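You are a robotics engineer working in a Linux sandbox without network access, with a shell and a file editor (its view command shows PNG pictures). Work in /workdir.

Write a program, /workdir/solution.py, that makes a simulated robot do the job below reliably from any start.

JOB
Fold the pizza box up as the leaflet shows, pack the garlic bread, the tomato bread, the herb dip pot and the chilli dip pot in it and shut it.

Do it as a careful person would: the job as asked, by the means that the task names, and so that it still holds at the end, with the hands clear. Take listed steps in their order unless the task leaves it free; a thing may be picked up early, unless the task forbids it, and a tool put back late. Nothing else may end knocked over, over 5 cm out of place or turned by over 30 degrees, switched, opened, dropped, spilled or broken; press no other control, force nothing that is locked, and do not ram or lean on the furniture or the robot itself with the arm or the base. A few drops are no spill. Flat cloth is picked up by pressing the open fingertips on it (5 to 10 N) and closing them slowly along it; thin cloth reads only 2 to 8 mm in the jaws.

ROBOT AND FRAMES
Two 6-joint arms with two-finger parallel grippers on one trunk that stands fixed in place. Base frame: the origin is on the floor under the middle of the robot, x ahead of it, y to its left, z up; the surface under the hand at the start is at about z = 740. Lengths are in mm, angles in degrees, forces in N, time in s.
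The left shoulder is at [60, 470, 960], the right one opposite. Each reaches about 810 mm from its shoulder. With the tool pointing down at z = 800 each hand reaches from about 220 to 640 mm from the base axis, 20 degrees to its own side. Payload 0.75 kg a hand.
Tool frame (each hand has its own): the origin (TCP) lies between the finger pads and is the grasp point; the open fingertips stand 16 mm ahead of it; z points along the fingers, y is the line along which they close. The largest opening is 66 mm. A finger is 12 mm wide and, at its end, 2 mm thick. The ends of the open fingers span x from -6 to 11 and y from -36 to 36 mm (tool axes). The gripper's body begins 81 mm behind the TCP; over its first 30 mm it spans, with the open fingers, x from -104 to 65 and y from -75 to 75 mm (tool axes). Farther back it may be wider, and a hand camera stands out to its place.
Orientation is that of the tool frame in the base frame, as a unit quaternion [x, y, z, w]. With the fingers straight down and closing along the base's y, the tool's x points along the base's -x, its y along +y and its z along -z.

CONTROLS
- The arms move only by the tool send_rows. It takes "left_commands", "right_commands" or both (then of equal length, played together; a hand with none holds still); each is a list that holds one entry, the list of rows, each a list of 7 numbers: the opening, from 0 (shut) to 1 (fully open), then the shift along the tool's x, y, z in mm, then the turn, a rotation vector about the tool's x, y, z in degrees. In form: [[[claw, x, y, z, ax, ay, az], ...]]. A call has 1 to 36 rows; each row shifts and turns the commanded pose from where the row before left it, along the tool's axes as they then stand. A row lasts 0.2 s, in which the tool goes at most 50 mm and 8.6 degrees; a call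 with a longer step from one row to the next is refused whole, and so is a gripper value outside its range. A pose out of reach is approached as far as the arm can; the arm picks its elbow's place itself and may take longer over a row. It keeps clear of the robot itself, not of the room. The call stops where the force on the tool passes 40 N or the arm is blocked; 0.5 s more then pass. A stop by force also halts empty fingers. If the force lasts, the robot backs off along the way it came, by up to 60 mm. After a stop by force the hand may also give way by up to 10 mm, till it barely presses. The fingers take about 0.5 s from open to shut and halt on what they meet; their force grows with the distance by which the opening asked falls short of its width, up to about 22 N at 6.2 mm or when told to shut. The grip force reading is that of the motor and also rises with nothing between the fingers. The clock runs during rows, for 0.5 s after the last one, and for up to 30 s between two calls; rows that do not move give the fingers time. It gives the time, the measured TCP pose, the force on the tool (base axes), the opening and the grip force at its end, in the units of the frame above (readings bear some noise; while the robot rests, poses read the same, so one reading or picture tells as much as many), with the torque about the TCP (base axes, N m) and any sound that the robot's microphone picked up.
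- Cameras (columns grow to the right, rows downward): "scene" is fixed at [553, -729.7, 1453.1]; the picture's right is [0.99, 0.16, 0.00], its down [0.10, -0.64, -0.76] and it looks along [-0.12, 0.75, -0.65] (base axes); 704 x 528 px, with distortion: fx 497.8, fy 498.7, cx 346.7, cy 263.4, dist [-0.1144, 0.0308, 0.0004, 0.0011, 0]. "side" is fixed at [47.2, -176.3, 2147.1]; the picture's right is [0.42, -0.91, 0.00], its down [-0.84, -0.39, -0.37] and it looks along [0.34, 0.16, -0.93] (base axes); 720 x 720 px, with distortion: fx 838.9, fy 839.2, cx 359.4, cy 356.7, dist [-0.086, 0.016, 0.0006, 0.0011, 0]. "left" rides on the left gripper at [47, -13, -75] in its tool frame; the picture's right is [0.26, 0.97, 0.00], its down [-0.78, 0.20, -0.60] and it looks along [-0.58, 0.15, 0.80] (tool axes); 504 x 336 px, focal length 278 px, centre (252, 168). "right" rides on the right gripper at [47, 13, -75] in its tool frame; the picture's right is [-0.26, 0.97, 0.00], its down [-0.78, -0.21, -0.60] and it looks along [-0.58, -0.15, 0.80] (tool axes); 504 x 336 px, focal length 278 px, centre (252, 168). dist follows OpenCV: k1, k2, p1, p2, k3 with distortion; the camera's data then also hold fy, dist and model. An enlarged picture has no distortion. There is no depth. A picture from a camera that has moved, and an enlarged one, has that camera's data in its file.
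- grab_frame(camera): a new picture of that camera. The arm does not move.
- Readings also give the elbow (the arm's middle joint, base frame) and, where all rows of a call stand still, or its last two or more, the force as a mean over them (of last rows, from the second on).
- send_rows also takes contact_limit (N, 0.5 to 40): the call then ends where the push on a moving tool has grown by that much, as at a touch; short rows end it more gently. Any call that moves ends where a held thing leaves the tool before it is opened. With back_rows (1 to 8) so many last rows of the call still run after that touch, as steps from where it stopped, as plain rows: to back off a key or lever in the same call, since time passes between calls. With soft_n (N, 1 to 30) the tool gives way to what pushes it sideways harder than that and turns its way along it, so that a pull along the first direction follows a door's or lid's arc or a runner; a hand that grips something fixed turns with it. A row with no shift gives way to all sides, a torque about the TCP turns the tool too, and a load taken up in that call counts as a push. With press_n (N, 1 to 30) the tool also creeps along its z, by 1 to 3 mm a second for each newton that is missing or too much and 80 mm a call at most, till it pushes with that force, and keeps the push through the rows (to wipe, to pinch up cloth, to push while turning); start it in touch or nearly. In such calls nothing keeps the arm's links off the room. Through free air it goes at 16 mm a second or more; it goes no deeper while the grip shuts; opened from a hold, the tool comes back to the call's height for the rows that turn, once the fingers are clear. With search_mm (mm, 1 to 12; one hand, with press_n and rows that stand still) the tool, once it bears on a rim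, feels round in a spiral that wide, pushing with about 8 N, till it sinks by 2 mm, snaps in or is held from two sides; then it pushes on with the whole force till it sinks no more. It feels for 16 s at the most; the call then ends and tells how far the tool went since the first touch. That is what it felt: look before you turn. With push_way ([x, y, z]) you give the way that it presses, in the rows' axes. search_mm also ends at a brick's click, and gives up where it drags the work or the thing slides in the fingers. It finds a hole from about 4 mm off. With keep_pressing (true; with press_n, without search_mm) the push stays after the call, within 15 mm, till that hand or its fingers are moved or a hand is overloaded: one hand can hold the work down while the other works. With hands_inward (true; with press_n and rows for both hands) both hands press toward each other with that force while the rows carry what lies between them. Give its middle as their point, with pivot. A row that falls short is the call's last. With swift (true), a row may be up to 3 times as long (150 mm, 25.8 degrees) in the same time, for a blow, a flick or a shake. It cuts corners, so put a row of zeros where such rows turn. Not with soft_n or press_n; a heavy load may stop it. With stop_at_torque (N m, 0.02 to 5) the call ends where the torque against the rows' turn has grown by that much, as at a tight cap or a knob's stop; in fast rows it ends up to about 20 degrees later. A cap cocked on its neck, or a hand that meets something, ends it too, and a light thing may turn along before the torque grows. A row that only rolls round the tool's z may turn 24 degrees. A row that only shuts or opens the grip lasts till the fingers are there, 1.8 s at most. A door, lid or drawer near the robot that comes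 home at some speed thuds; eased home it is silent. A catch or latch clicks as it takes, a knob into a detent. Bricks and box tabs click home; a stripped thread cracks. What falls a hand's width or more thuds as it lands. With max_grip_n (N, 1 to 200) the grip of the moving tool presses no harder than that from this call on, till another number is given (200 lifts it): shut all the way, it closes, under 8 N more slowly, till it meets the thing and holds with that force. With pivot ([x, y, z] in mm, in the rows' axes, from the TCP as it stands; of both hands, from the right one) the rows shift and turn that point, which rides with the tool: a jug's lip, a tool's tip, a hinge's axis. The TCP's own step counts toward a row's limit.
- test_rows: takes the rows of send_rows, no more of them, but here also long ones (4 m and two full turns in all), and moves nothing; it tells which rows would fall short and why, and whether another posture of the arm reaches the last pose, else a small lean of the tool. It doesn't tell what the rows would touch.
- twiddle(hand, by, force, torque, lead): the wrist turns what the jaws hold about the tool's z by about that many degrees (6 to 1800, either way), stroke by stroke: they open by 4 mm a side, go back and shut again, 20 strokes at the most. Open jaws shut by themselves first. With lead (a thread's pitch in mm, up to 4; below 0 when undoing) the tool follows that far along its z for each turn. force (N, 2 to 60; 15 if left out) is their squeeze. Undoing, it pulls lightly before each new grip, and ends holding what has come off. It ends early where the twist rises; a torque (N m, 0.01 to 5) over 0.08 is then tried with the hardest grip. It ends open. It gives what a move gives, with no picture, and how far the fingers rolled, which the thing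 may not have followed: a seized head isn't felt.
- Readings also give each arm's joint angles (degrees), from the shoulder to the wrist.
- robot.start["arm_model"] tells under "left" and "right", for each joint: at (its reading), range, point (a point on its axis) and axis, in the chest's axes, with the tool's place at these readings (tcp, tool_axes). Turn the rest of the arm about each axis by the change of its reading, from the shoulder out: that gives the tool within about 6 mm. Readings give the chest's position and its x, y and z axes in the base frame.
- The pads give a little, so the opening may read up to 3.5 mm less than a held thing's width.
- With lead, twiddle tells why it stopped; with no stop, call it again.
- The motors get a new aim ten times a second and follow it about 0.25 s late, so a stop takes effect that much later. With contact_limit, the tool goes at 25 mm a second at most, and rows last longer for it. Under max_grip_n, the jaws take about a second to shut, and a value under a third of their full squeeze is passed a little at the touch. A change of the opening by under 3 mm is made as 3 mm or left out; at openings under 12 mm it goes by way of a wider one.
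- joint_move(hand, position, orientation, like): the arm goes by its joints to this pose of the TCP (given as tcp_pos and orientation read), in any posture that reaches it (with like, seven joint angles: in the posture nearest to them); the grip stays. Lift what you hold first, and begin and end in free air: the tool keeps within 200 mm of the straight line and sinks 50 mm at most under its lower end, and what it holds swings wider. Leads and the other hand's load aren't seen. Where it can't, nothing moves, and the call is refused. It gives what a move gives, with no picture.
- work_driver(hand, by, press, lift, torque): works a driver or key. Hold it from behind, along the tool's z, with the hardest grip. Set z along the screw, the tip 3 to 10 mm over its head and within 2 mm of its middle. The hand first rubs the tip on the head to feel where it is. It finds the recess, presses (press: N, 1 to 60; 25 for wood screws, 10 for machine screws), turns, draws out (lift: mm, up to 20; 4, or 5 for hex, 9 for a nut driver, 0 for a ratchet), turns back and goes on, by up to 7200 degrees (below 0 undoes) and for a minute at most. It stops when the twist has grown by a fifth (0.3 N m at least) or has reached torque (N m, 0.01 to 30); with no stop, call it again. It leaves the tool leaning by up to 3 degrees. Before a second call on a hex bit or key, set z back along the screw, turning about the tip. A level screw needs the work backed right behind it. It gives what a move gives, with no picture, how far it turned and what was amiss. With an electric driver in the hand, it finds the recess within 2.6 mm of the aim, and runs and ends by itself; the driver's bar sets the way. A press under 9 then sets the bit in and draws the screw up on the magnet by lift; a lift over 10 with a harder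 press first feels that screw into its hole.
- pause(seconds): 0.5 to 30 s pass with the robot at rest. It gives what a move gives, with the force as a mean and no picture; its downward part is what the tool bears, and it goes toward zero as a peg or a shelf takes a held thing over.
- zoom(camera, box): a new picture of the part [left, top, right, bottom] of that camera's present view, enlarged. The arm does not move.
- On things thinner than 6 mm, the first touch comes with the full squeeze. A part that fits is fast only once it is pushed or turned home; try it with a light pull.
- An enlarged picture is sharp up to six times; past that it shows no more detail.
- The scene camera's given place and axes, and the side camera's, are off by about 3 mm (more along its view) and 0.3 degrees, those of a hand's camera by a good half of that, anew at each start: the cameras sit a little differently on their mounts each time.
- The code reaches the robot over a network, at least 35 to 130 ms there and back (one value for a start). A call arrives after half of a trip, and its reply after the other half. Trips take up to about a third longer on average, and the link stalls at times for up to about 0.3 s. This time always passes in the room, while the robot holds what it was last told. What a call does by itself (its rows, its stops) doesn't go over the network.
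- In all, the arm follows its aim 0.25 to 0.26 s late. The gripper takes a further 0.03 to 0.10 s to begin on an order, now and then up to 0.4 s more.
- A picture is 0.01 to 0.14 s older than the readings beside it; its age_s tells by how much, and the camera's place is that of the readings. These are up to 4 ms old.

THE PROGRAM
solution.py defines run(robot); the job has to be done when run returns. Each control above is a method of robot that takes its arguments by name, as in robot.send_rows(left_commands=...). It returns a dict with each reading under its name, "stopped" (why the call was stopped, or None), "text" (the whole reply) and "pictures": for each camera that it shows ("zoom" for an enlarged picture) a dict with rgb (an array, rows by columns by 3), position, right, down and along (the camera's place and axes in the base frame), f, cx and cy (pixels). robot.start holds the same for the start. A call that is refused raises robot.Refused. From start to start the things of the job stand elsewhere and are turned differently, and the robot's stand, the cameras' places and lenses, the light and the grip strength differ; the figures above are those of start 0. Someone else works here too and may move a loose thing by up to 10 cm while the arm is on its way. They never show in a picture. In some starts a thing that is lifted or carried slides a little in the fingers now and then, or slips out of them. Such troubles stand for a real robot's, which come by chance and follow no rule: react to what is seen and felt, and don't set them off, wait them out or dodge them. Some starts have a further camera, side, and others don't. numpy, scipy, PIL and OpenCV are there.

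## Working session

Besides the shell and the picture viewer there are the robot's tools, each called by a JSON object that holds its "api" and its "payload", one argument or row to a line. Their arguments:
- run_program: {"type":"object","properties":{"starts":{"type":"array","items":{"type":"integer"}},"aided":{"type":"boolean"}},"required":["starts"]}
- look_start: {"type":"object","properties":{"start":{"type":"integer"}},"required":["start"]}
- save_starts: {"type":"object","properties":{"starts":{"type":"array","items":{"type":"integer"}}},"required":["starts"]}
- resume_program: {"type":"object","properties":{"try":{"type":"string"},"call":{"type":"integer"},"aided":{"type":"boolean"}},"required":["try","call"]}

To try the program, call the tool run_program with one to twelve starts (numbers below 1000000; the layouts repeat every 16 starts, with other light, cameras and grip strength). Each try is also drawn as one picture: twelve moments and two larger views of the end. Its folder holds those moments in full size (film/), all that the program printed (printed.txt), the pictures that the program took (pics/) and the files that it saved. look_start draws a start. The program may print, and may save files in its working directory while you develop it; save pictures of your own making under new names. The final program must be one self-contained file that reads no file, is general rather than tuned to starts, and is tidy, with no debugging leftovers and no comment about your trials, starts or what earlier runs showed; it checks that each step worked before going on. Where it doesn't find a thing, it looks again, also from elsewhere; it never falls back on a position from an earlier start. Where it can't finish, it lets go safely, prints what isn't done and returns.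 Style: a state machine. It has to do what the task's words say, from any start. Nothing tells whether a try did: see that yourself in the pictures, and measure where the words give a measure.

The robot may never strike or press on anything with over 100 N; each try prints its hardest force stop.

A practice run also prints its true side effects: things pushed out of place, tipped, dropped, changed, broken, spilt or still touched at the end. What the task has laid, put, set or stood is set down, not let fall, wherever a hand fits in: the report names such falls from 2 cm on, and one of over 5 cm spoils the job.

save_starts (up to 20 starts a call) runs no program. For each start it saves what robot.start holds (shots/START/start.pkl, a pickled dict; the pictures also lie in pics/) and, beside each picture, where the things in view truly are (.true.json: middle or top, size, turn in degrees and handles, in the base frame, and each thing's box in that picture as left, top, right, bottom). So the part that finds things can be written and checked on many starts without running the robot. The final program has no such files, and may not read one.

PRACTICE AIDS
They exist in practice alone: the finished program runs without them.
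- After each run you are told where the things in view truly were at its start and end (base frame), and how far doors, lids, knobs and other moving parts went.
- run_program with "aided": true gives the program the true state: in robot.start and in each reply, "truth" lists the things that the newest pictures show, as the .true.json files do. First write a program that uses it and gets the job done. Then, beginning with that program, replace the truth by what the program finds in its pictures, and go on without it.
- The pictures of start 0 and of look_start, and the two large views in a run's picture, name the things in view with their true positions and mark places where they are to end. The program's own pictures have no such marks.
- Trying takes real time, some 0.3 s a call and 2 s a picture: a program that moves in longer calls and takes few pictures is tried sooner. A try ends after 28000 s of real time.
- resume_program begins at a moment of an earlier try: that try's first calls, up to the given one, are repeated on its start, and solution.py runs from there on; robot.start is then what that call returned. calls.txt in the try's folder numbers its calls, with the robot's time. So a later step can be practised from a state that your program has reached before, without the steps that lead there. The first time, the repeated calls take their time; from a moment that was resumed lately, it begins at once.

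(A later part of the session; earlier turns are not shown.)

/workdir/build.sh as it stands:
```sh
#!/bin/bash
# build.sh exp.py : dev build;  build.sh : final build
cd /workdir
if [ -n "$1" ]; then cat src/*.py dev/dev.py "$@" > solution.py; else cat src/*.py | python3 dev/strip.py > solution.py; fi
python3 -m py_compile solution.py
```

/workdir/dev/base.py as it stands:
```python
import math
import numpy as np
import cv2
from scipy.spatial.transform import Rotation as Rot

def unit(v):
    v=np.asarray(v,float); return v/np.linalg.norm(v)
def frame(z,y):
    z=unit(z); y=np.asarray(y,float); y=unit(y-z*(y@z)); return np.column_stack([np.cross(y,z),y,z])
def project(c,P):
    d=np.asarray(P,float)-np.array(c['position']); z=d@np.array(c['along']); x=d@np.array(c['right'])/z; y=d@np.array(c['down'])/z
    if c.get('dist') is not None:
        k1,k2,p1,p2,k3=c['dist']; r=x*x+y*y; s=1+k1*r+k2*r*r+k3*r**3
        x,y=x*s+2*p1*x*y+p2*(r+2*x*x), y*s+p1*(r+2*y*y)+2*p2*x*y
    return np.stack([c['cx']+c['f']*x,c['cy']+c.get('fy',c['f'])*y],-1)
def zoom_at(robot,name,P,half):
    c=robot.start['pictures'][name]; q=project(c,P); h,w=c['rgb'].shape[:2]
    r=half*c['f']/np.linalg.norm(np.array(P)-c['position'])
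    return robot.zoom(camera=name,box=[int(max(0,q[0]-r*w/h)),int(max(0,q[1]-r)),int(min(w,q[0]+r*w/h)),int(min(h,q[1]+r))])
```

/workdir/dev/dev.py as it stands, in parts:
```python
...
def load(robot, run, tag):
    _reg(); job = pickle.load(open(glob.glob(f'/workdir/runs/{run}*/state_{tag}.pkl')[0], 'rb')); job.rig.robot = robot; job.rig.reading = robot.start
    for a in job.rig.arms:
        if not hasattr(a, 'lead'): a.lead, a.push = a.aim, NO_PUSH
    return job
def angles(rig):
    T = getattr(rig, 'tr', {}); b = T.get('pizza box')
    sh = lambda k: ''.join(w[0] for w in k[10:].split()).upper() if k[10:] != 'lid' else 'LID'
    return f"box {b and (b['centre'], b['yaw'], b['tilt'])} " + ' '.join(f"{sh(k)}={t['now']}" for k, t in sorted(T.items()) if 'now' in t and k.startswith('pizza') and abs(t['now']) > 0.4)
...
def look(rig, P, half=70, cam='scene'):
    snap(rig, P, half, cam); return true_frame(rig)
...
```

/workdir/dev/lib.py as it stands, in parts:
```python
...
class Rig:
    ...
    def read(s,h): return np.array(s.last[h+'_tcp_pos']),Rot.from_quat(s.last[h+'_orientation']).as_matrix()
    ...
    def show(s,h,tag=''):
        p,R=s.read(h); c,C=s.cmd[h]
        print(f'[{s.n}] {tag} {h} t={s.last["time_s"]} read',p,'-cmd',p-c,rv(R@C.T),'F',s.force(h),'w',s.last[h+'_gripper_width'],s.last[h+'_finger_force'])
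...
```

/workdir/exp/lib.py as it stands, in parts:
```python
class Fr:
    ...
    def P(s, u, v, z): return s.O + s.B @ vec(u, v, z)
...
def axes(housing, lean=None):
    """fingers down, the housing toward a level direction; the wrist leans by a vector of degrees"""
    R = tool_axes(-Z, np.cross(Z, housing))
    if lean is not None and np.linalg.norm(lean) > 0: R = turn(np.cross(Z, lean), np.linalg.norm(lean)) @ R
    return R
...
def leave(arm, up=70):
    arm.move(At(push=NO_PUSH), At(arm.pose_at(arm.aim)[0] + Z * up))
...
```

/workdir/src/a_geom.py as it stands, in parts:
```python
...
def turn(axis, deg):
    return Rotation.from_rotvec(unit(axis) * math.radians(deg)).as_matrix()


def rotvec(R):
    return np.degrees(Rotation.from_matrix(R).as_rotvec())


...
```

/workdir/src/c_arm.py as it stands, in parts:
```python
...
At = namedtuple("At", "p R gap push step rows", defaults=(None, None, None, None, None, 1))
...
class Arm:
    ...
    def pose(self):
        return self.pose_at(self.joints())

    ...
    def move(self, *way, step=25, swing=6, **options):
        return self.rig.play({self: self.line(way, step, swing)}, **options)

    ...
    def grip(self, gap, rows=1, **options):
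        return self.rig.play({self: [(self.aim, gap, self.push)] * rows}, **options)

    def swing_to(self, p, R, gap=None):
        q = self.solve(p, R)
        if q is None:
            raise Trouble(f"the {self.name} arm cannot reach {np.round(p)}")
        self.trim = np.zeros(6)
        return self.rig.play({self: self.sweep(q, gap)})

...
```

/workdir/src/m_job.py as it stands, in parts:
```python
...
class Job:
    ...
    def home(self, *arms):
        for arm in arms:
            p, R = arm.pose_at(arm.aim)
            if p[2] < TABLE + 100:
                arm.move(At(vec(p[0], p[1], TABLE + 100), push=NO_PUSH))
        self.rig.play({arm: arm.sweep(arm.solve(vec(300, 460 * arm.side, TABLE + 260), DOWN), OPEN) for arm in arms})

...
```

{"api": "resume_program", "payload": {
  "try": "009_start0",
  "call": 42,
  "aided": true
}}

```text
start 0: the program ran to its end; ended at 155 s after 41 calls; force stops 0; side effects: pizza is still touched; picture: runs/021_start0/film.png
truly, at the start (base frame, mm): pizza box middle [421.0, 93.0, 741.0], turned 170.0 degrees; garlic bread middle [545.0, 350.0, 750.0], turned -57.0 degrees; pizza box inside top [421.0, 91.0, 743.0], turned 170.0 degrees; tomato bread middle [670.0, 433.0, 750.0], turned -63.0 degrees; herb dip pot middle [491.0, -306.0, 751.0], turned -114.0 degrees; chilli dip pot middle [623.0, -308.0, 751.0], turned -76.0 degrees; pizza box right front ear middle [328.0, 233.0, 741.0], turned to -0.0 degrees (shut 90.0, open 0.0); pizza box front wall middle [441.0, 212.0, 741.0], turned to -0.0 degrees (shut 90.0, open 0.0); pizza box wall top middle [446.0, 239.0, 741.0], turned to -0.0 degrees (shut 90.0, open 0.0); pizza box inner wall middle [450.0, 265.0, 741.0], turned to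 0.0 degrees (shut 90.0, open 0.0); pizza box right side middle [307.0, 112.0, 741.0], turned to 0.0 degrees (shut 90.0, open 0.0); pizza box lid middle [382.0, -140.0, 741.0], turned to 0.0 degrees (shut 90.0, open 0.0); pizza box right lid wing middle [277.0, -126.0, 741.0], turned to 0.0 degrees (shut 90.0, open 0.0); pizza box back wall middle [401.0, -26.0, 741.0], turned to -0.0 degrees (shut 90.0, open 0.0); pizza box right back ear middle [287.0, -7.0, 741.0], turned to 0.0 degrees (shut 90.0, open 0.0); pizza box lid flap middle [364.0, -250.0, 741.0], turned to 0.0 degrees (shut 90.0, open 0.0)
truly, at the end (base frame, mm): pizza box middle [400.0, 100.0, 741.0], turned 176.0 degrees; garlic bread middle [545.0, 350.0, 750.0], turned -57.0 degrees; pizza box inside top [400.0, 98.0, 743.0], turned 176.0 degrees; tomato bread middle [670.0, 433.0, 750.0], turned -63.0 degrees; herb dip pot middle [491.0, -306.0, 751.0], turned -114.0 degrees; chilli dip pot middle [623.0, -308.0, 751.0], turned -76.0 degrees; pizza box back wall middle [391.0, -20.0, 741.0], turned to 0.1 degrees (shut 90.0, open 0.0); pizza box left side middle [507.0, 92.0, 760.0], turned to 50.0 degrees (shut 90.0, open 0.0); pizza box left front ear middle [515.0, 215.0, 760.0], turned to 0.1 degrees (shut 90.0, open 0.0); pizza box left back ear middle [498.0, -27.0, 760.0], turned to 0.3 degrees (shut 90.0, open 0.0); pizza box right back ear middle [276.0, -12.0, 742.0], turned to 0.2 degrees (shut 90.0, open 0.0); pizza box right side middle [284.0, 108.0, 742.0], turned to 0.2 degrees (shut 90.0, open 0.0); pizza box lid middle [383.0, -136.0, 742.0], turned to -0.1 degrees (shut 90.0, open 0.0); pizza box front wall middle [408.0, 221.0, 742.0], turned to 0.2 degrees (shut 90.0,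 open 0.0); pizza box wall top middle [410.0, 248.0, 742.0], turned to 0.0 degrees (shut 90.0, open 0.0); pizza box right lid wing middle [277.0, -131.0, 742.0], turned to 0.1 degrees (shut 90.0, open 0.0)
truly, parts that move: pizza box right front ear turns from 90 (shut) to 0 (open) degrees: -0 at the start, -0 to 0.2 on the way, 0.2 at the end; pizza box front wall turns from 90 (shut) to 0 (open) degrees: -0 at the start, -0 to 0.5 on the way, 0.2 at the end; pizza box wall top turns from 90 (shut) to 0 (open) degrees: -0 at the start, -0 to -0 on the way, 0 at the end; pizza box inner wall turns from 90 (shut) to 0 (open) degrees: 0 at the start, 0 to 0 on the way, -0 at the end; pizza box right side turns from 90 (shut) to 0 (open) degrees: 0 at the start, 0 to 0.2 on the way, 0.2 at the end; pizza box lid turns from 90 (shut) to 0 (open) degrees: 0 at the start, -0.1 to 0 on the way, -0.1 at the end; pizza box right lid wing turns from 90 (shut) to 0 (open) degrees: 0 at the start, 0 to 0.1 on the way, 0.1 at the end; pizza box back wall turns from 90 (shut) to 0 (open) degrees: -0 at the start, -0 to 0.1 on the way, 0.1 at the end
pry M-0.48 -> M-0.59 w59.6 f10.2 F18 | w46.2 f0.1 F16 | w45.4 f0.0 F14
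[54 85.9] pried l [-84.2  46.2  72. ] miss [1.1 0.8 1.2] F [-0.1  0.3 -2.8] w 66.1 0.1 box ([419.0, 93.0, 742.0], 170.0, 0) 
pry M-0.19 -> M-0.02 w62.7 f10.2 F18 | w60.8 f9.9 F21 | w45.9 f0.1 F12
[65 108.1] pried l [95.9 47.2 73.7] miss [-0.2 -1.7  1.2] F [ 4.9 -2.3 -4.3] w 65.8 0.1 box ([411.0, 94.0, 742.0], 171.0, 0) LS=15.1
[69 119.3] hold r [ -2.3 -62.2   4.9] miss [-2.3  2.8  1.9] F [ 1.6  1.7 15.6] w 40.0 0.3 box ([411.0, 95.0, 741.0], 171.0, 0) LS=15.1
SAVED pried call 70 t 120.4
[73 127.9] at150 l [-33.2  45.5  28.1] miss [-0.6  0.5  0.8] F [-4.6  1.9  1.8] w 65.8 0.1 box ([411.0, 95.0, 741.0], 171.0, 0) LS=15.0
[75 130.0] off l [-79.4  44.5  89.5] miss [1.8 0.5 2.2] F [-0.2  0.2 -2.2] w 65.8 0.1 box ([411.0, 95.0, 741.0], 171.0, 0) LS=15.0
[78 136.2] at170 l [48.5 54.9 25.7] miss [21.3  9.5 12.9] F [8.4 0.7 7.5] w 66.1 0.2 box ([404.0, 99.0, 741.0], 174.0, 0) LS=99.8
[80 138.2] off l [95.3 34.4 84.6] miss [-0.4  0.4  2. ] F [-0.8 -0.8 -2.4] w 65.8 0.1 box ([400.0, 100.0, 741.0], 176.0, 0) LS=50.0
[82 153.9] hold r [ -1.9 -64.2   4.8] miss [-7.7  5.8  1.8] F [-0.3  1.  16.3] w 40.3 0.4 box ([400.0, 100.0, 741.0], 176.0, 0) LS=50.0
SAVED walls call 83 t 155.1
```

```bash
cd /workdir; cat > exp/e7.py <<'E'
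def run(robot):
    job=load(robot,'021','walls'); rig=job.rig
    L,Rt=job.left,job.right; f=Fr(*look(rig,job.origin,150,'side'))
    leave(Rt); job.home(Rt); f=Fr(*look(rig,job.origin,150,'side'))
    out=f.U; ax=np.cross(out,Z); h=f.P(91.5,30,1.5); R=axes(-f.V,8*f.V)
    L.swing_to(h+80*Z+10*out,R,66); L.move(At(h+10*Z+10*out)); 
    L.move(At(h+10*Z,gap=30),step=3); L.grip(0,3); look(rig,h,100,'side'); show(L,'pinch',f)
    p0=h+10*Z
    for a in (0,10,20,30,40,50,40,30,20,10,0,-10,-20,-30):
        L.move(At(h+turn(ax,a)@(p0-h),turn(ax,a)@R),swing=3); look(rig,h,100,'side')
        print(a,f"real {rotvec(L.pose()[1]@R.T)@ax:.1f} M{L.read('wrist_torque')@ax:.2f} w{L.read('gripper_width')} f{L.read('finger_force')}",L.read('contact_force')@f.B,angles(rig))
    L.grip(50,2); leave(L); look(rig,h,100,'side'); show(L)
E
./build.sh exp/lib.py exp/e7.py
```

```text
(no output)
```

{"api": "resume_program", "payload": {
  "try": "021_start0",
  "call": 83,
  "aided": true
}}

```text
start 0: the program crashed; ended at 190 s after 34 calls; force stops 0; side effects: pizza left side is still touched; picture: runs/022_start0/film.png
truly, at the start (base frame, mm): pizza box middle [421.0, 93.0, 741.0], turned 170.0 degrees; garlic bread middle [545.0, 350.0, 750.0], turned -57.0 degrees; pizza box inside top [421.0, 91.0, 743.0], turned 170.0 degrees; tomato bread middle [670.0, 433.0, 750.0], turned -63.0 degrees; herb dip pot middle [491.0, -306.0, 751.0], turned -114.0 degrees; chilli dip pot middle [623.0, -308.0, 751.0], turned -76.0 degrees; pizza box right front ear middle [328.0, 233.0, 741.0], turned to -0.0 degrees (shut 90.0, open 0.0); pizza box front wall middle [441.0, 212.0, 741.0], turned to -0.0 degrees (shut 90.0, open 0.0); pizza box wall top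 middle [446.0, 239.0, 741.0], turned to -0.0 degrees (shut 90.0, open 0.0); pizza box inner wall middle [450.0, 265.0, 741.0], turned to 0.0 degrees (shut 90.0, open 0.0); pizza box right side middle [307.0, 112.0, 741.0], turned to 0.0 degrees (shut 90.0, open 0.0); pizza box lid middle [382.0, -140.0, 741.0], turned to 0.0 degrees (shut 90.0, open 0.0); pizza box right lid wing middle [277.0, -126.0, 741.0], turned to 0.0 degrees (shut 90.0, open 0.0); pizza box back wall middle [401.0, -26.0, 741.0], turned to -0.0 degrees (shut 90.0, open 0.0); pizza box right back ear middle [287.0, -7.0, 741.0], turned to 0.0 degrees (shut 90.0, open 0.0); pizza box lid flap middle [364.0, -250.0, 741.0], turned to 0.0 degrees (shut 90.0, open 0.0)
truly, at the end (base frame, mm): pizza box middle [403.0, 99.0, 741.0], turned 177.0 degrees; garlic bread middle [545.0, 350.0, 750.0], turned -57.0 degrees; pizza box inside top [403.0, 97.0, 743.0], turned 177.0 degrees; tomato bread middle [670.0, 433.0, 750.0], turned -63.0 degrees; herb dip pot middle [491.0, -306.0, 751.0], turned -114.0 degrees; chilli dip pot middle [623.0, -308.0, 751.0], turned -76.0 degrees; pizza box left side middle [498.0, 94.0, 765.0], turned to 81.7 degrees (shut 90.0, open 0.0); pizza box left front ear middle [506.0, 216.0, 765.0], turned to -1.2 degrees (shut 90.0, open 0.0); pizza box front wall middle [410.0, 220.0, 742.0], turned to 0.0 degrees (shut 90.0, open 0.0); pizza box left back ear middle [492.0, -26.0, 765.0], turned to -1.2 degrees (shut 90.0, open 0.0); pizza box wall top middle [412.0, 247.0, 742.0], turned to 0.0 degrees (shut 90.0, open 0.0); pizza box back wall middle [396.0, -22.0, 741.0], turned to 0.0 degrees (shut 90.0, open 0.0); pizza box inner wall middle [413.0, 274.0, 742.0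], turned to -0.0 degrees (shut 90.0, open 0.0); pizza box right side middle [288.0, 106.0, 742.0], turned to 0.2 degrees (shut 90.0, open 0.0); pizza box leaflet middle [739.0, 76.0, 873.0], turned -89.0 degrees; pizza box right front ear middle [295.0, 228.0, 742.0], turned to 0.2 degrees (shut 90.0, open 0.0)
truly, parts that move: pizza box right front ear turns from 90 (shut) to 0 (open) degrees: -0 at the start, -0 to 0.2 on the way, 0.2 at the end; pizza box front wall turns from 90 (shut) to 0 (open) degrees: -0 at the start, -0 to 0.5 on the way, 0 at the end; pizza box wall top turns from 90 (shut) to 0 (open) degrees: -0 at the start, -0 to -0 on the way, 0 at the end; pizza box inner wall turns from 90 (shut) to 0 (open) degrees: 0 at the start, 0 to 0 on the way, -0 at the end; pizza box right side turns from 90 (shut) to 0 (open) degrees: 0 at the start, 0 to 0.2 on the way, 0.2 at the end; pizza box lid turns from 90 (shut) to 0 (open) degrees: 0 at the start, -0.1 to 0 on the way, 0 at the end; pizza box right lid wing turns from 90 (shut) to 0 (open) degrees: 0 at the start, 0 to 0.1 on the way, 0.1 at the end; pizza box back wall turns from 90 (shut) to 0 (open) degrees: -0 at the start, -0 to 0.1 on the way, 0 at the end
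[93 172.2] pinch l [93.  26.6 24.5] miss [ 1.5 -3.4 13. ] F [ 1.6 -1.6  3. ] w 2.2 21.9 box ([398.0, 98.0, 741.0], 176.0, 0) LS=87.8
0 real 0.8 M-0.19 w2.2 f21.9 [ 2.9 -0.5  0.8] box ([398.0, 98.0, 741.0], 176.0, 0) LS=88.0
10 real 10.8 M-0.29 w2.2 f21.8 [ 3.2 -3.5  4.8] box ([400.0, 97.0, 741.0], 176.0, 0) LS=97.5
20 real 20.9 M-0.23 w2.2 f22.2 [ 1.5 -2.4  3.9] box ([404.0, 96.0, 741.0], 176.0, 0) LS=108.0
30 real 30.7 M-0.17 w2.2 f22.4 [ 1.8 -2.2  4.2] box ([407.0, 95.0, 741.0], 176.0, 0) LS=118.4
40 real 40.8 M-0.07 w2.2 f21.9 [-1.7  1.   8.7] box ([409.0, 95.0, 741.0], 177.0, 0) LS=129.6
50 real 50.6 M-0.24 w2.2 f22.5 [ 1.3 -1.1  7.4] box ([410.0, 95.0, 741.0], 177.0, 0) LBE=-2.3 LFE=-2.3 LS=137.4
40 real 40.9 M-0.01 w2.0 f22.3 [-2.4  0.9  1.4] box ([410.0, 96.0, 741.0], 177.0, 0) LBE=-1.3 LFE=-1.3 LS=130.2
30 real 31.2 M0.06 w2.0 f21.7 [-4.2  2.8  7.9] box ([411.0, 96.0, 741.0], 177.0, 0) LBE=-1.3 LFE=-1.3 LS=120.9
20 real 21.3 M0.07 w2.0 f21.6 [-4.3  2.9  8.2] box ([411.0, 96.0, 741.0], 177.0, 0) LBE=-1.3 LFE=-1.3 LS=111.1
10 real 11.6 M0.15 w2.0 f21.9 [-2.6  1.5  6.7] box ([409.0, 97.0, 741.0], 177.0, 0) LBE=-1.3 LFE=-1.3 LS=101.7
0 real 2.1 M0.11 w2.0 f21.7 [-2.   2.4  8. ] box ([407.0, 98.0, 741.0], 177.0, 0) LBE=-1.3 LFE=-1.2 LS=92.2
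-10 real -8.4 M0.08 w2.0 f21.9 [-3.8  2.   7.7] box ([403.0, 99.0, 741.0], 177.0, 0) LBE=-1.2 LFE=-1.2 LS=81.7
Traceback (most recent call last):
  File "solution.py", line 725, in run
    L.move(At(h+turn(ax,a)@(p0-h),turn(ax,a)@R),swing=3); look(rig,h,100,'side')
    ~~~~~~^^^^^^^^^^^^^^^^^^^^^^^^^^^^^^^^^^^^^^^^^^^^^^
  File "solution.py", line 332, in move
    return self.rig.play({self: self.line(way, step, swing)}, **options)
                                ~~~~~~~~~^^^^^^^^^^^^^^^^^^
  File "solution.py", line 317, in line
    raise Trouble(f"the {self.name} arm cannot reach {np.round(p)}")
devmod.Trouble: the left arm cannot reach [497. 123. 751.]
```

```bash
cd /workdir && ls -la && wc -l src/* exp/lib.py dev/* && cat build.sh
```

```text
total 116
drwxr-xr-x 10 agent agent  4096 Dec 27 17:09 .
drwxr-xr-x 22 root  root   4096 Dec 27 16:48 ..
drwxr-xr-x  2 agent agent  4096 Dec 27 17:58 __pycache__
-rwxr-xr-x  1 agent agent   237 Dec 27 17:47 build.sh
drwxr-xr-x  3 agent agent  4096 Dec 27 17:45 dev
drwxr-xr-x  2 agent agent  4096 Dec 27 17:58 exp
drwxr-xr-x  2 agent agent  4096 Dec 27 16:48 pics
drwxr-xr-x 25 agent agent  4096 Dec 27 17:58 runs
drwxr-xr-x 18 agent agent  4096 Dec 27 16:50 shots
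-rw-r--r--  1 agent agent 34693 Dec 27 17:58 solution.py
drwxr-xr-x  2 agent agent  4096 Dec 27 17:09 src
drwxr-xr-x  3 agent agent  4096 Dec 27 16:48 start0
-rw-r--r--  1 agent agent   606 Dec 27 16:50 t1.py
-rw-r--r--  1 agent agent   618 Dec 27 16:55 t2.py
-rw-r--r--  1 agent agent  1170 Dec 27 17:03 t3.py
-rw-r--r--  1 agent agent   766 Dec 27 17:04 t4.py
-rw-r--r--  1 agent agent  1721 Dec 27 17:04 t5.py
-rw-r--r--  1 agent agent  2183 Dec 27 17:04 t6.py
-rw-r--r--  1 agent agent   960 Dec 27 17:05 t7.py
-rw-r--r--  1 agent agent  2324 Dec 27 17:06 t8.py
-rw-r--r--  1 agent agent   536 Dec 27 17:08 t9.py
    147 src/a_geom.py
     78 src/b_cam.py
    204 src/c_arm.py
    107 src/d_blank.py
     68 src/m_job.py
     63 exp/lib.py
      0 dev/__pycache__
     19 dev/base.py
     48 dev/dev.py
     15 dev/fitk.py
     45 dev/flat.py
     30 dev/kin.py
      2 dev/last.sh
     19 dev/lay.py
     68 dev/lib.py
     11 dev/mos.py
     28 dev/ortho.py
      4 dev/z.sh
    956 totalwc: dev/__pycache__: Is a directory
```

```bash
cd /workdir && cat src/a_geom.py src/b_cam.py
```

```text
"""Folds a pizza box from its blank, packs two breads and two dip pots in it and shuts it."""
import math
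from collections import namedtuple

import cv2
import numpy as np
from scipy.ndimage import map_coordinates
from scipy.optimize import least_squares
from scipy.spatial.transform import Rotation

TABLE = 740.0
X, Y, Z = np.eye(3)
HANDS = ("left", "right")


class Trouble(Exception):
    """A step has failed in a way that the program cannot mend."""


# ------------------------------------------------------------------ geometry

def vec(*a):
    return np.array(a, float)


def unit(v):
    v = np.asarray(v, float)
    return v / np.linalg.norm(v)


def sin(deg):
    return math.sin(math.radians(deg))


def cos(deg):
    return math.cos(math.radians(deg))


def turn(axis, deg):
    return Rotation.from_rotvec(unit(axis) * math.radians(deg)).as_matrix()


def rotvec(R):
    return np.degrees(Rotation.from_matrix(R).as_rotvec())


def from_rotvec(w):
    return Rotation.from_rotvec(np.radians(w)).as_matrix()


def rx(a):
    c, s = math.cos(a), math.sin(a)
    return np.array([[1, 0, 0], [0, c, -s], [0, s, c]])


def ry(a):
    c, s = math.cos(a), math.sin(a)
    return np.array([[c, 0, s], [0, 1, 0], [-s, 0, c]])


def rz(a):
    c, s = math.cos(a), math.sin(a)
    return np.array([[c, -s, 0], [s, c, 0], [0, 0, 1]])


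def tool_axes(z, y):
    """The tool's axes with the fingers along z, closing as nearly as can be along y."""
    z = unit(z)
    y = unit(y - z * np.dot(y, z))
    return np.column_stack([np.cross(y, z), y, z])


def jacobian(f, x, step=0.01):
    r = f(x)
    return r, np.column_stack([(f(x + step * e) - r) / step for e in np.eye(len(x))])


# ---------------------------------------------------------------- kinematics

MIRROR = {"left": vec(-1, 1, 1, -1, 1, -1), "right": np.ones(6)}
LOW = np.radians([-175, -104, 2, -175, -105, -175])
HIGH = np.radians([175, 70, 178, 175, 126, 175])
UPPER, FORE, HAND = vec(60, 0, 300), 300.0, 199.8
FLANGE = np.array([[0, 0, 1], [0, 1, 0], [-1, 0, 0.0]])
ERROR_SPREAD = np.r_[1.5, 0.7, 0.7, 4, 2, 4, 5, 5, 3, 4, 2, 2, 1, 1, 1, 2, 2, 2, 0.2, 0.2, 0.2]
STIFFNESS = vec(2.0, 4.6, 4.0, 1.65, 2.2, 0.5)
NO_ERROR = np.zeros(len(ERROR_SPREAD))


def links(shoulder, q, e=NO_ERROR):
    """Elbow, wrist, TCP, tool axes and joint axes of an arm whose build is off by e."""
    q = q + np.radians(e[:6])
    r1 = rz(q[0])
    r2 = r1 @ ry(q[1])
    r3 = r2 @ ry(q[2] - math.pi / 2)
    r4 = r3 @ rx(q[3])
    r5 = r4 @ ry(q[4])
    r6 = r5 @ rx(q[5])
    elbow = shoulder + e[6:9] + r1[:, 0] * e[9] + r2 @ UPPER + r2[:, 2] * e[10]
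    wrist = elbow + r3[:, 0] * (FORE + e[11]) + r4 @ e[12:15]
    R = r6 @ FLANGE
    tcp = wrist + R[:, 2] * HAND + R @ e[15:18]
    if e is not NO_ERROR:
        R = R @ from_rotvec(e[18:])
    return elbow, wrist, tcp, R, np.array([Z, r2[:, 1], r3[:, 1], r4[:, 0], r5[:, 1], r6[:, 0]])


def forward(shoulder, q, e=NO_ERROR):
    return links(shoulder, q, e)[2:4]


def inverse(shoulder, p, R, like):
    """The joint angles nearest to `like` that give a pose, or None if it is out of reach."""
    w = p - HAND * R[:, 2] - shoulder
    out = math.hypot(w[0], w[1])
    d, upper, bend = math.hypot(out, w[2]), np.linalg.norm(UPPER), math.atan2(UPPER[0], UPPER[2])
    if not 100 < d < upper + FORE - 0.1:
        return None
    q1 = math.atan2(w[1], w[0])
    q2 = math.atan2(out, w[2]) - math.acos((upper**2 + d * d - FORE**2) / (2 * upper * d)) - bend
    q3 = math.pi - math.acos((upper**2 + FORE**2 - d * d) / (2 * upper * FORE)) + bend
    M = (rz(q1) @ ry(q2 + q3 - math.pi / 2)).T @ R @ FLANGE.T
    options = []
    for s in (1, -1):
        q = vec(q1, q2, q3, math.atan2(s * M[1, 0], -s * M[2, 0]),
                s * math.acos(max(-1, min(1, M[0, 0]))), math.atan2(s * M[0, 1], s * M[0, 2]))
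        q[5] += 2 * math.pi * round((like[5] - q[5]) / (2 * math.pi))
        options.append(q)
    return min(options, key=lambda q: np.abs(q - like)[3:5].sum())


def give_way(shoulder, q, force):
    """How far each joint's aim has to lie beyond it for the fingertips to push with a force."""
    elbow, wrist, tcp, R, axes = links(shoulder, q)
    levers = (tcp + 16 * R[:, 2] - np.array([shoulder, shoulder, elbow, wrist, wrist, wrist])) / 1000
    return np.radians((np.cross(levers, force) * axes).sum(1) / STIFFNESS)


def sag_and_friction(shoulder, q):
    """How far each joint gives way to the arm's weight, and half of its dead band."""
    elbow, wrist, tcp, R, axes = links(shoulder, q)
    arms = np.array([elbow - shoulder, wrist - elbow, tcp - wrist, 100 * R[:, 0]]) / 1000
    give = np.array([[0, 0, 0, 0], [3.35, 2.05, 0.88, 0], [0, 1.58, 0.65, 0],
                     [0, 0, 2.47, -0.91], [0, 0, 1.85, -1.07], [0, 0, 0, 0]])
    sag = (np.cross(give @ arms, -Z) * axes).sum(1)
    return np.radians(sag), np.radians([0.26, 0.13 + 0.51 * abs(sag[1]), 0.45, 0.17, 0.15, 0.3])


# ------------------------------------------------------------------- cameras

class View:
    """A picture and the camera that took it."""

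    def __init__(self, picture):
        self.rgb = np.asarray(picture["rgb"])
        self.p = np.array(picture["position"], float)
        self.R = np.column_stack([picture["right"], picture["down"], picture["along"]])
        self.f = vec(picture["f"], picture.get("fy", picture["f"]))
        self.c = vec(picture["cx"], picture["cy"])
        self.dist = np.array(picture["dist"], float) if "dist" in picture else None
        self.size = vec(*self.rgb.shape[1::-1])
        self.hidden = np.zeros(self.rgb.shape[:2], np.uint8)

    def placed(self, p, R):
        other = object.__new__(View)
        other.__dict__.update(self.__dict__, p=p, R=R)
        return other

    def moved(self, x, about):
        """The view from a camera that is shifted by x[:3] and turned by x[3:] about a point."""
        R = from_rotvec(x[3:])
        return self.placed(about + R @ (self.p - about) + x[:3], R @ self.R)

    def project(self, P):
        d = (P - self.p) @ self.R
        a = d[..., :2] / np.maximum(d[..., 2:], 1.0)
        if self.dist is not None:
            k1, k2, p1, p2, k3 = self.dist
            x, y = np.clip(a[..., 0], -1.5, 1.5), np.clip(a[..., 1], -1.5, 1.5)
            r = x * x + y * y
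            s = 1 + k1 * r + k2 * r * r + k3 * r**3
            a = np.stack([x * s + 2 * p1 * x * y + p2 * (r + 2 * x * x),
                          y * s + p1 * (r + 2 * y * y) + 2 * p2 * x * y], -1)
        return self.c + self.f * a

    def rays(self, pixels):
        a = (np.asarray(pixels, float).reshape(-1, 2) - self.c) / self.f
        if self.dist is not None:
            a = cv2.undistortPoints(a[:, None], np.eye(3), self.dist)[:, 0]
        return np.c_[a, np.ones(len(a))] @ self.R.T

    def on_level(self, pixels, z):
        d = self.rays(pixels)
        return self.p + d * ((z - self.p[2]) / np.minimum(d[:, 2], -1e-3))[:, None]

    def normals(self, P, along, out):
        """Pixels of edge points, and the picture's unit vectors across the edge, to the side `out`."""
        q = self.project(P)
        n = (self.project(P + along) - q)[:, ::-1] * [1, -1]
        n /= np.maximum(np.linalg.norm(n, axis=1), 1e-9)[:, None]
        return q, n * np.where(((self.project(P + out) - q) * n).sum(1) < 0, -1, 1)[:, None]


def sample(image, pixels, order=1, outside=np.nan):
    return map_coordinates(image, [pixels[..., 1] - 0.5, pixels[..., 0] - 0.5], order=order, cval=outside)


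def steps_down(image, hidden, q, n, reach, least):
    """Where the image falls most steeply along each normal: the offsets, and which are found."""
    s = np.arange(-reach - 1.5, reach + 1.6, 0.5)
    line = q[:, None] + s[None, :, None] * n[:, None]
    profile = sample(image, line)
    fall = np.nan_to_num(profile[:, :-4] - profile[:, 4:]) * (sample(hidden, line[:, 2:-2], 0, 1) == 0)
    s = s[2:-2]
    k = np.clip(np.argmax(fall * np.exp(-(s / reach)**2 / 2), 1), 1, len(s) - 2)
    a, b, c = (fall[np.arange(len(k)), k + i] for i in (-1, 0, 1))
    offset = s[k] + 0.25 * np.clip((a - c) / np.minimum(a - 2 * b + c, -1e-6), -2, 2)
    return offset, (b > least) & (a > 0) & (c > 0)


def warmth(rgb):
    """High on cardboard, about zero on the robot and the floor, low on the blue table."""
    a = cv2.GaussianBlur(rgb.astype(np.float32), (0, 0), 0.7)
    return a[..., 0] - a[..., 2]
```

```bash
cd /workdir && cat src/c_arm.py
```

```text
# ---------------------------------------------------------------------- arms

OPEN = 66.0
TIP = vec(3, 0, 14)
NO_PUSH = np.zeros(3)
At = namedtuple("At", "p R gap push step rows", defaults=(None, None, None, None, None, 1))
FINGER_EDGES = np.array([
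    [(7.2, -33.5, 18.53), (-3.77, -33.5, 19.04), Y], [(8.81, 33.5, 14.93), (-1.34, 33.5, 14.91), -Y],
    [(-3.94, -33.6, 16.75), (-9.79, -35, -5.29), Y], [(-1.85, 33.6, 13.43), (-8.19, 35, -6.59), -Y],
    [(5.89, -35.5, 21.54), (11.73, -42, -1.56), X], [(9.28, 34, 13.21), (16.03, 38, -11.88), X]])


class Arm:
    """One arm. Its poses are those of the point midway between the fingertips, as they truly stand."""

    def __init__(self, rig, name):
        self.rig, self.name = rig, name
        self.side = 1 if name == "left" else -1
        self.shoulder = vec(*rig.reading["chest position"]) + rig.reading["arm_model"][name]["point"][1]
        self.error = np.zeros(len(ERROR_SPREAD))
        self.mount = np.zeros(3)
        self.aim = self.lead = self.joints()
        self.push = NO_PUSH
        self.sent = self.read_pose()
        self.heading = np.zeros(6)
        self.trim = np.zeros(6)
        self.gap = OPEN

    def read(self, what):
        return np.array(self.rig.reading[f"{self.name}_{what}"], float)

    def read_pose(self):
        return self.read("tcp_pos"), Rotation.from_quat(self.read("orientation")).as_matrix()

    def joints(self):
        rough = np.radians(np.delete(self.read("joint angles"), 2)) * MIRROR[self.name]
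        fine = inverse(self.shoulder, *self.read_pose(), rough)
        return fine if fine is not None and np.abs(fine - rough).max() < 0.02 else rough

    def pose_at(self, q):
        p, R = forward(self.shoulder, q, self.error)
        return p + R @ TIP, R

    def pose(self):
        return self.pose_at(self.joints())

    def solve(self, p, R, like=None):
        """The joint readings at which the fingertips stand at a pose, or None if there are none."""
        offsets = np.radians(self.error[:6])
        q = vec(0, 0, 0, 0, 1, 0) if like is None else like
        tcp, axes = p - R @ TIP, R @ from_rotvec(self.error[18:]).T
        for _ in range(3):
            q = inverse(self.shoulder, tcp, axes, q + offsets)
            if q is None:
                return None
            q = q - offsets
            tcp = tcp + p - self.pose_at(q)[0]
        return q if np.all(q > LOW + 0.03) and np.all(q < HIGH - 0.03) else None

    def command_for(self, q, push=NO_PUSH):
        """The pose to ask for so that the joints come to q in spite of weight and friction."""
        give = give_way(self.shoulder, q, push)
        lead = q + give
        self.heading = np.where(np.abs(lead - self.lead) > 2e-4, np.sign(lead - self.lead), self.heading)
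        self.heading[1:3] = np.where(np.abs(give) > 0.003, np.sign(give), self.heading)[1:3]
        self.aim, self.lead, self.push = q, lead, push
        sag, friction = sag_and_friction(self.shoulder, q)
        return forward(self.shoulder, lead - sag + friction * self.heading + self.trim)

    def rows_to(self, q, gap, push):
        p, R = self.command_for(q, push)
        p0, R0 = self.sent
        w = rotvec(R0.T @ R)
        n = int(max(np.linalg.norm(p - p0) / 49, np.linalg.norm(w) / 8.5)) + 1
        self.sent, self.gap = (p, R), gap
        return [[float(np.clip(gap / OPEN, 0, 1)), *((R0 @ from_rotvec(w * i / n)).T @ (p - p0) / n).tolist(),
                 *(w / n).tolist()] for i in range(n)]

    def line(self, way, step=25, swing=6):
        """Joint readings, openings and pushes along straight lines through a list of stations."""
        q, gap, push, out = self.aim, self.gap, self.push, []
        p0, R0 = self.pose_at(q)
        for station in way:
            p, R, end_gap, end_push = (old if new is None else new for old, new in zip((p0, R0, gap, push), station))
            w = rotvec(R0.T @ R)
            n = int(max(np.linalg.norm(p - p0) / (station.step or step), np.linalg.norm(w) / swing,
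                        np.linalg.norm(end_push - push) / 8, station.rows - 1)) + 1
            for t in np.arange(1, n + 1) / n:
                q = self.solve(p0 + t * (p - p0), R0 @ from_rotvec(t * w), q)
                if q is None:
                    raise Trouble(f"the {self.name} arm cannot reach {np.round(p)}")
                out.append((q, gap + t * (end_gap - gap), push + t * (end_push - push)))
            p0, R0, gap, push = p, R, end_gap, end_push
        return out

    def sweep(self, q, gap=None):
        """The same along a straight line in the joints."""
        poses = [self.pose_at(self.aim + t * (q - self.aim)) for t in np.linspace(0, 1, 9)]
        length = sum(max(np.linalg.norm(b[0] - a[0]) / 36, np.linalg.norm(rotvec(a[1].T @ b[1])) / 7)
                     for a, b in zip(poses, poses[1:]))
        n = int(length) + 2
        return [(self.aim + t * (q - self.aim), self.gap if gap is None else gap, NO_PUSH)
                for t in np.arange(1, n + 1) / n]

    def move(self, *way, step=25, swing=6, **options):
        return self.rig.play({self: self.line(way, step, swing)}, **options)

    def shift(self, d, gap=None, **options):
        return self.move(At(self.pose_at(self.aim)[0] + d, gap=gap, push=NO_PUSH), **options)

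    def grip(self, gap, rows=1, **options):
        return self.rig.play({self: [(self.aim, gap, self.push)] * rows}, **options)

    def swing_to(self, p, R, gap=None):
        q = self.solve(p, R)
        if q is None:
            raise Trouble(f"the {self.name} arm cannot reach {np.round(p)}")
        self.trim = np.zeros(6)
        return self.rig.play({self: self.sweep(q, gap)})

    def settle(self, within=0.8, tries=3):
        """Takes out what is left between the aim and the readings. The hand must be free."""
        for _ in range(tries):
            miss = self.aim - self.joints()
            if np.linalg.norm(self.pose()[0] - self.pose_at(self.aim)[0]) < within:
                break
            matters = np.abs(miss) > np.radians([0.04, 0.04, 0.06, 0.12, 0.12, 0.5])
            self.heading = np.where(matters, np.sign(miss), self.heading)
            self.trim = np.clip(self.trim + 0.8 * miss * matters, -0.012, 0.012)
            self.grip(self.gap)

    def resync(self):
        """After a stop the commanded pose is not known: sets it anew where the hand stands."""
        self.aim = self.lead = self.joints()
        self.heading, self.trim = np.zeros(6), np.zeros(6)
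        self.sent = p, R = self.command_for(self.aim)
        self.rig.call("joint_move", hand=self.name, position=p.tolist(),
                      orientation=Rotation.from_matrix(R).as_quat().tolist(),
                      like=np.insert(np.degrees(self.aim * MIRROR[self.name]), 2, 0).tolist())

    def raw_view(self):
        """A picture from the hand's camera, with the camera's place in the tool's frame."""
        view = View(self.rig.call("grab_frame", camera=self.name)["pictures"][self.name])
        p, R = self.read_pose()
        return view.placed(R.T @ (view.p - p), R.T @ view.R)

    def in_room(self, view, q, error=None):
        p, R = forward(self.shoulder, q, self.error if error is None else error)
        return view.placed(p + R @ (view.p + self.mount), R @ view.R)

    def find_mount(self, views):
        """Measures where the camera sits from the outline of the open fingers in its pictures."""
        mirror = vec(1, self.side, 1)
        t = np.linspace(0.12, 0.88, 10)[:, None]
        P = np.concatenate([a + t * (b - a) for a, b, _ in FINGER_EDGES]) * mirror
        along = np.repeat([unit(b - a) for a, b, _ in FINGER_EDGES], len(t), 0) * mirror
        out = np.repeat(FINGER_EDGES[:, 2], len(t), 0) * mirror
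        bright = np.percentile([v.rgb.max(-1) for v in views], 70, axis=0).astype(np.float32)
        dark = -cv2.GaussianBlur(bright, (0, 0), 0.7)
        view = views[0].placed(np.mean([v.p for v in views], 0), views[0].R)
        x = np.zeros(3)
        for reach in (18, 10, 5, 3):
            q, n = view.placed(view.p + x, view.R).normals(P, along, out)
            offset, found = steps_down(dark, np.zeros(dark.shape), q, n, reach, 15)
            hits = q + offset[:, None] * n
            for _ in range(4):
                r, J = jacobian(lambda x: ((view.placed(view.p + x, view.R).project(P) - hits) * n).sum(1), x)
                w = found / (1 + (4 * r / reach)**2)
                x = x - np.linalg.solve(J.T @ (J * w[:, None]) + 0.05 * np.eye(3), J.T @ (w * r))
        self.mount = x


class Rig:
    """The robot: its newest readings and its two arms."""

    def __init__(self, robot):
        self.robot, self.reading = robot, robot.start
        self.sounds = []
        self.left, self.right = self.arms = [Arm(self, name) for name in HANDS]

    def call(self, control, **arguments):
        reply = getattr(self.robot, control)(**arguments)
        if "left_tcp_pos" in reply:
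            self.reading = reply
        return reply

    def play(self, paths, **options):
        """Plays joint paths of one arm or both. Returns why it was stopped, or None."""
        count = max(map(len, paths.values()))
        rows = {arm: [] for arm in paths}
        for i in range(count):
            parts = {arm: arm.rows_to(*path[min(i, len(path) - 1)]) for arm, path in paths.items()}
            for arm, part in parts.items():
                rows[arm] += part + [[part[-1][0]] + [0.0] * 6] * (max(map(len, parts.values())) - len(part))
        for i in range(0, max(map(len, rows.values())), 36):
            commands = {f"{arm.name}_commands": [r[i:i + 36]] for arm, r in rows.items()}
            stopped = self.call("send_rows", **commands, **options)["stopped"]
            if stopped:
                for arm in paths:
                    arm.resync()
                return stopped
        return None
```

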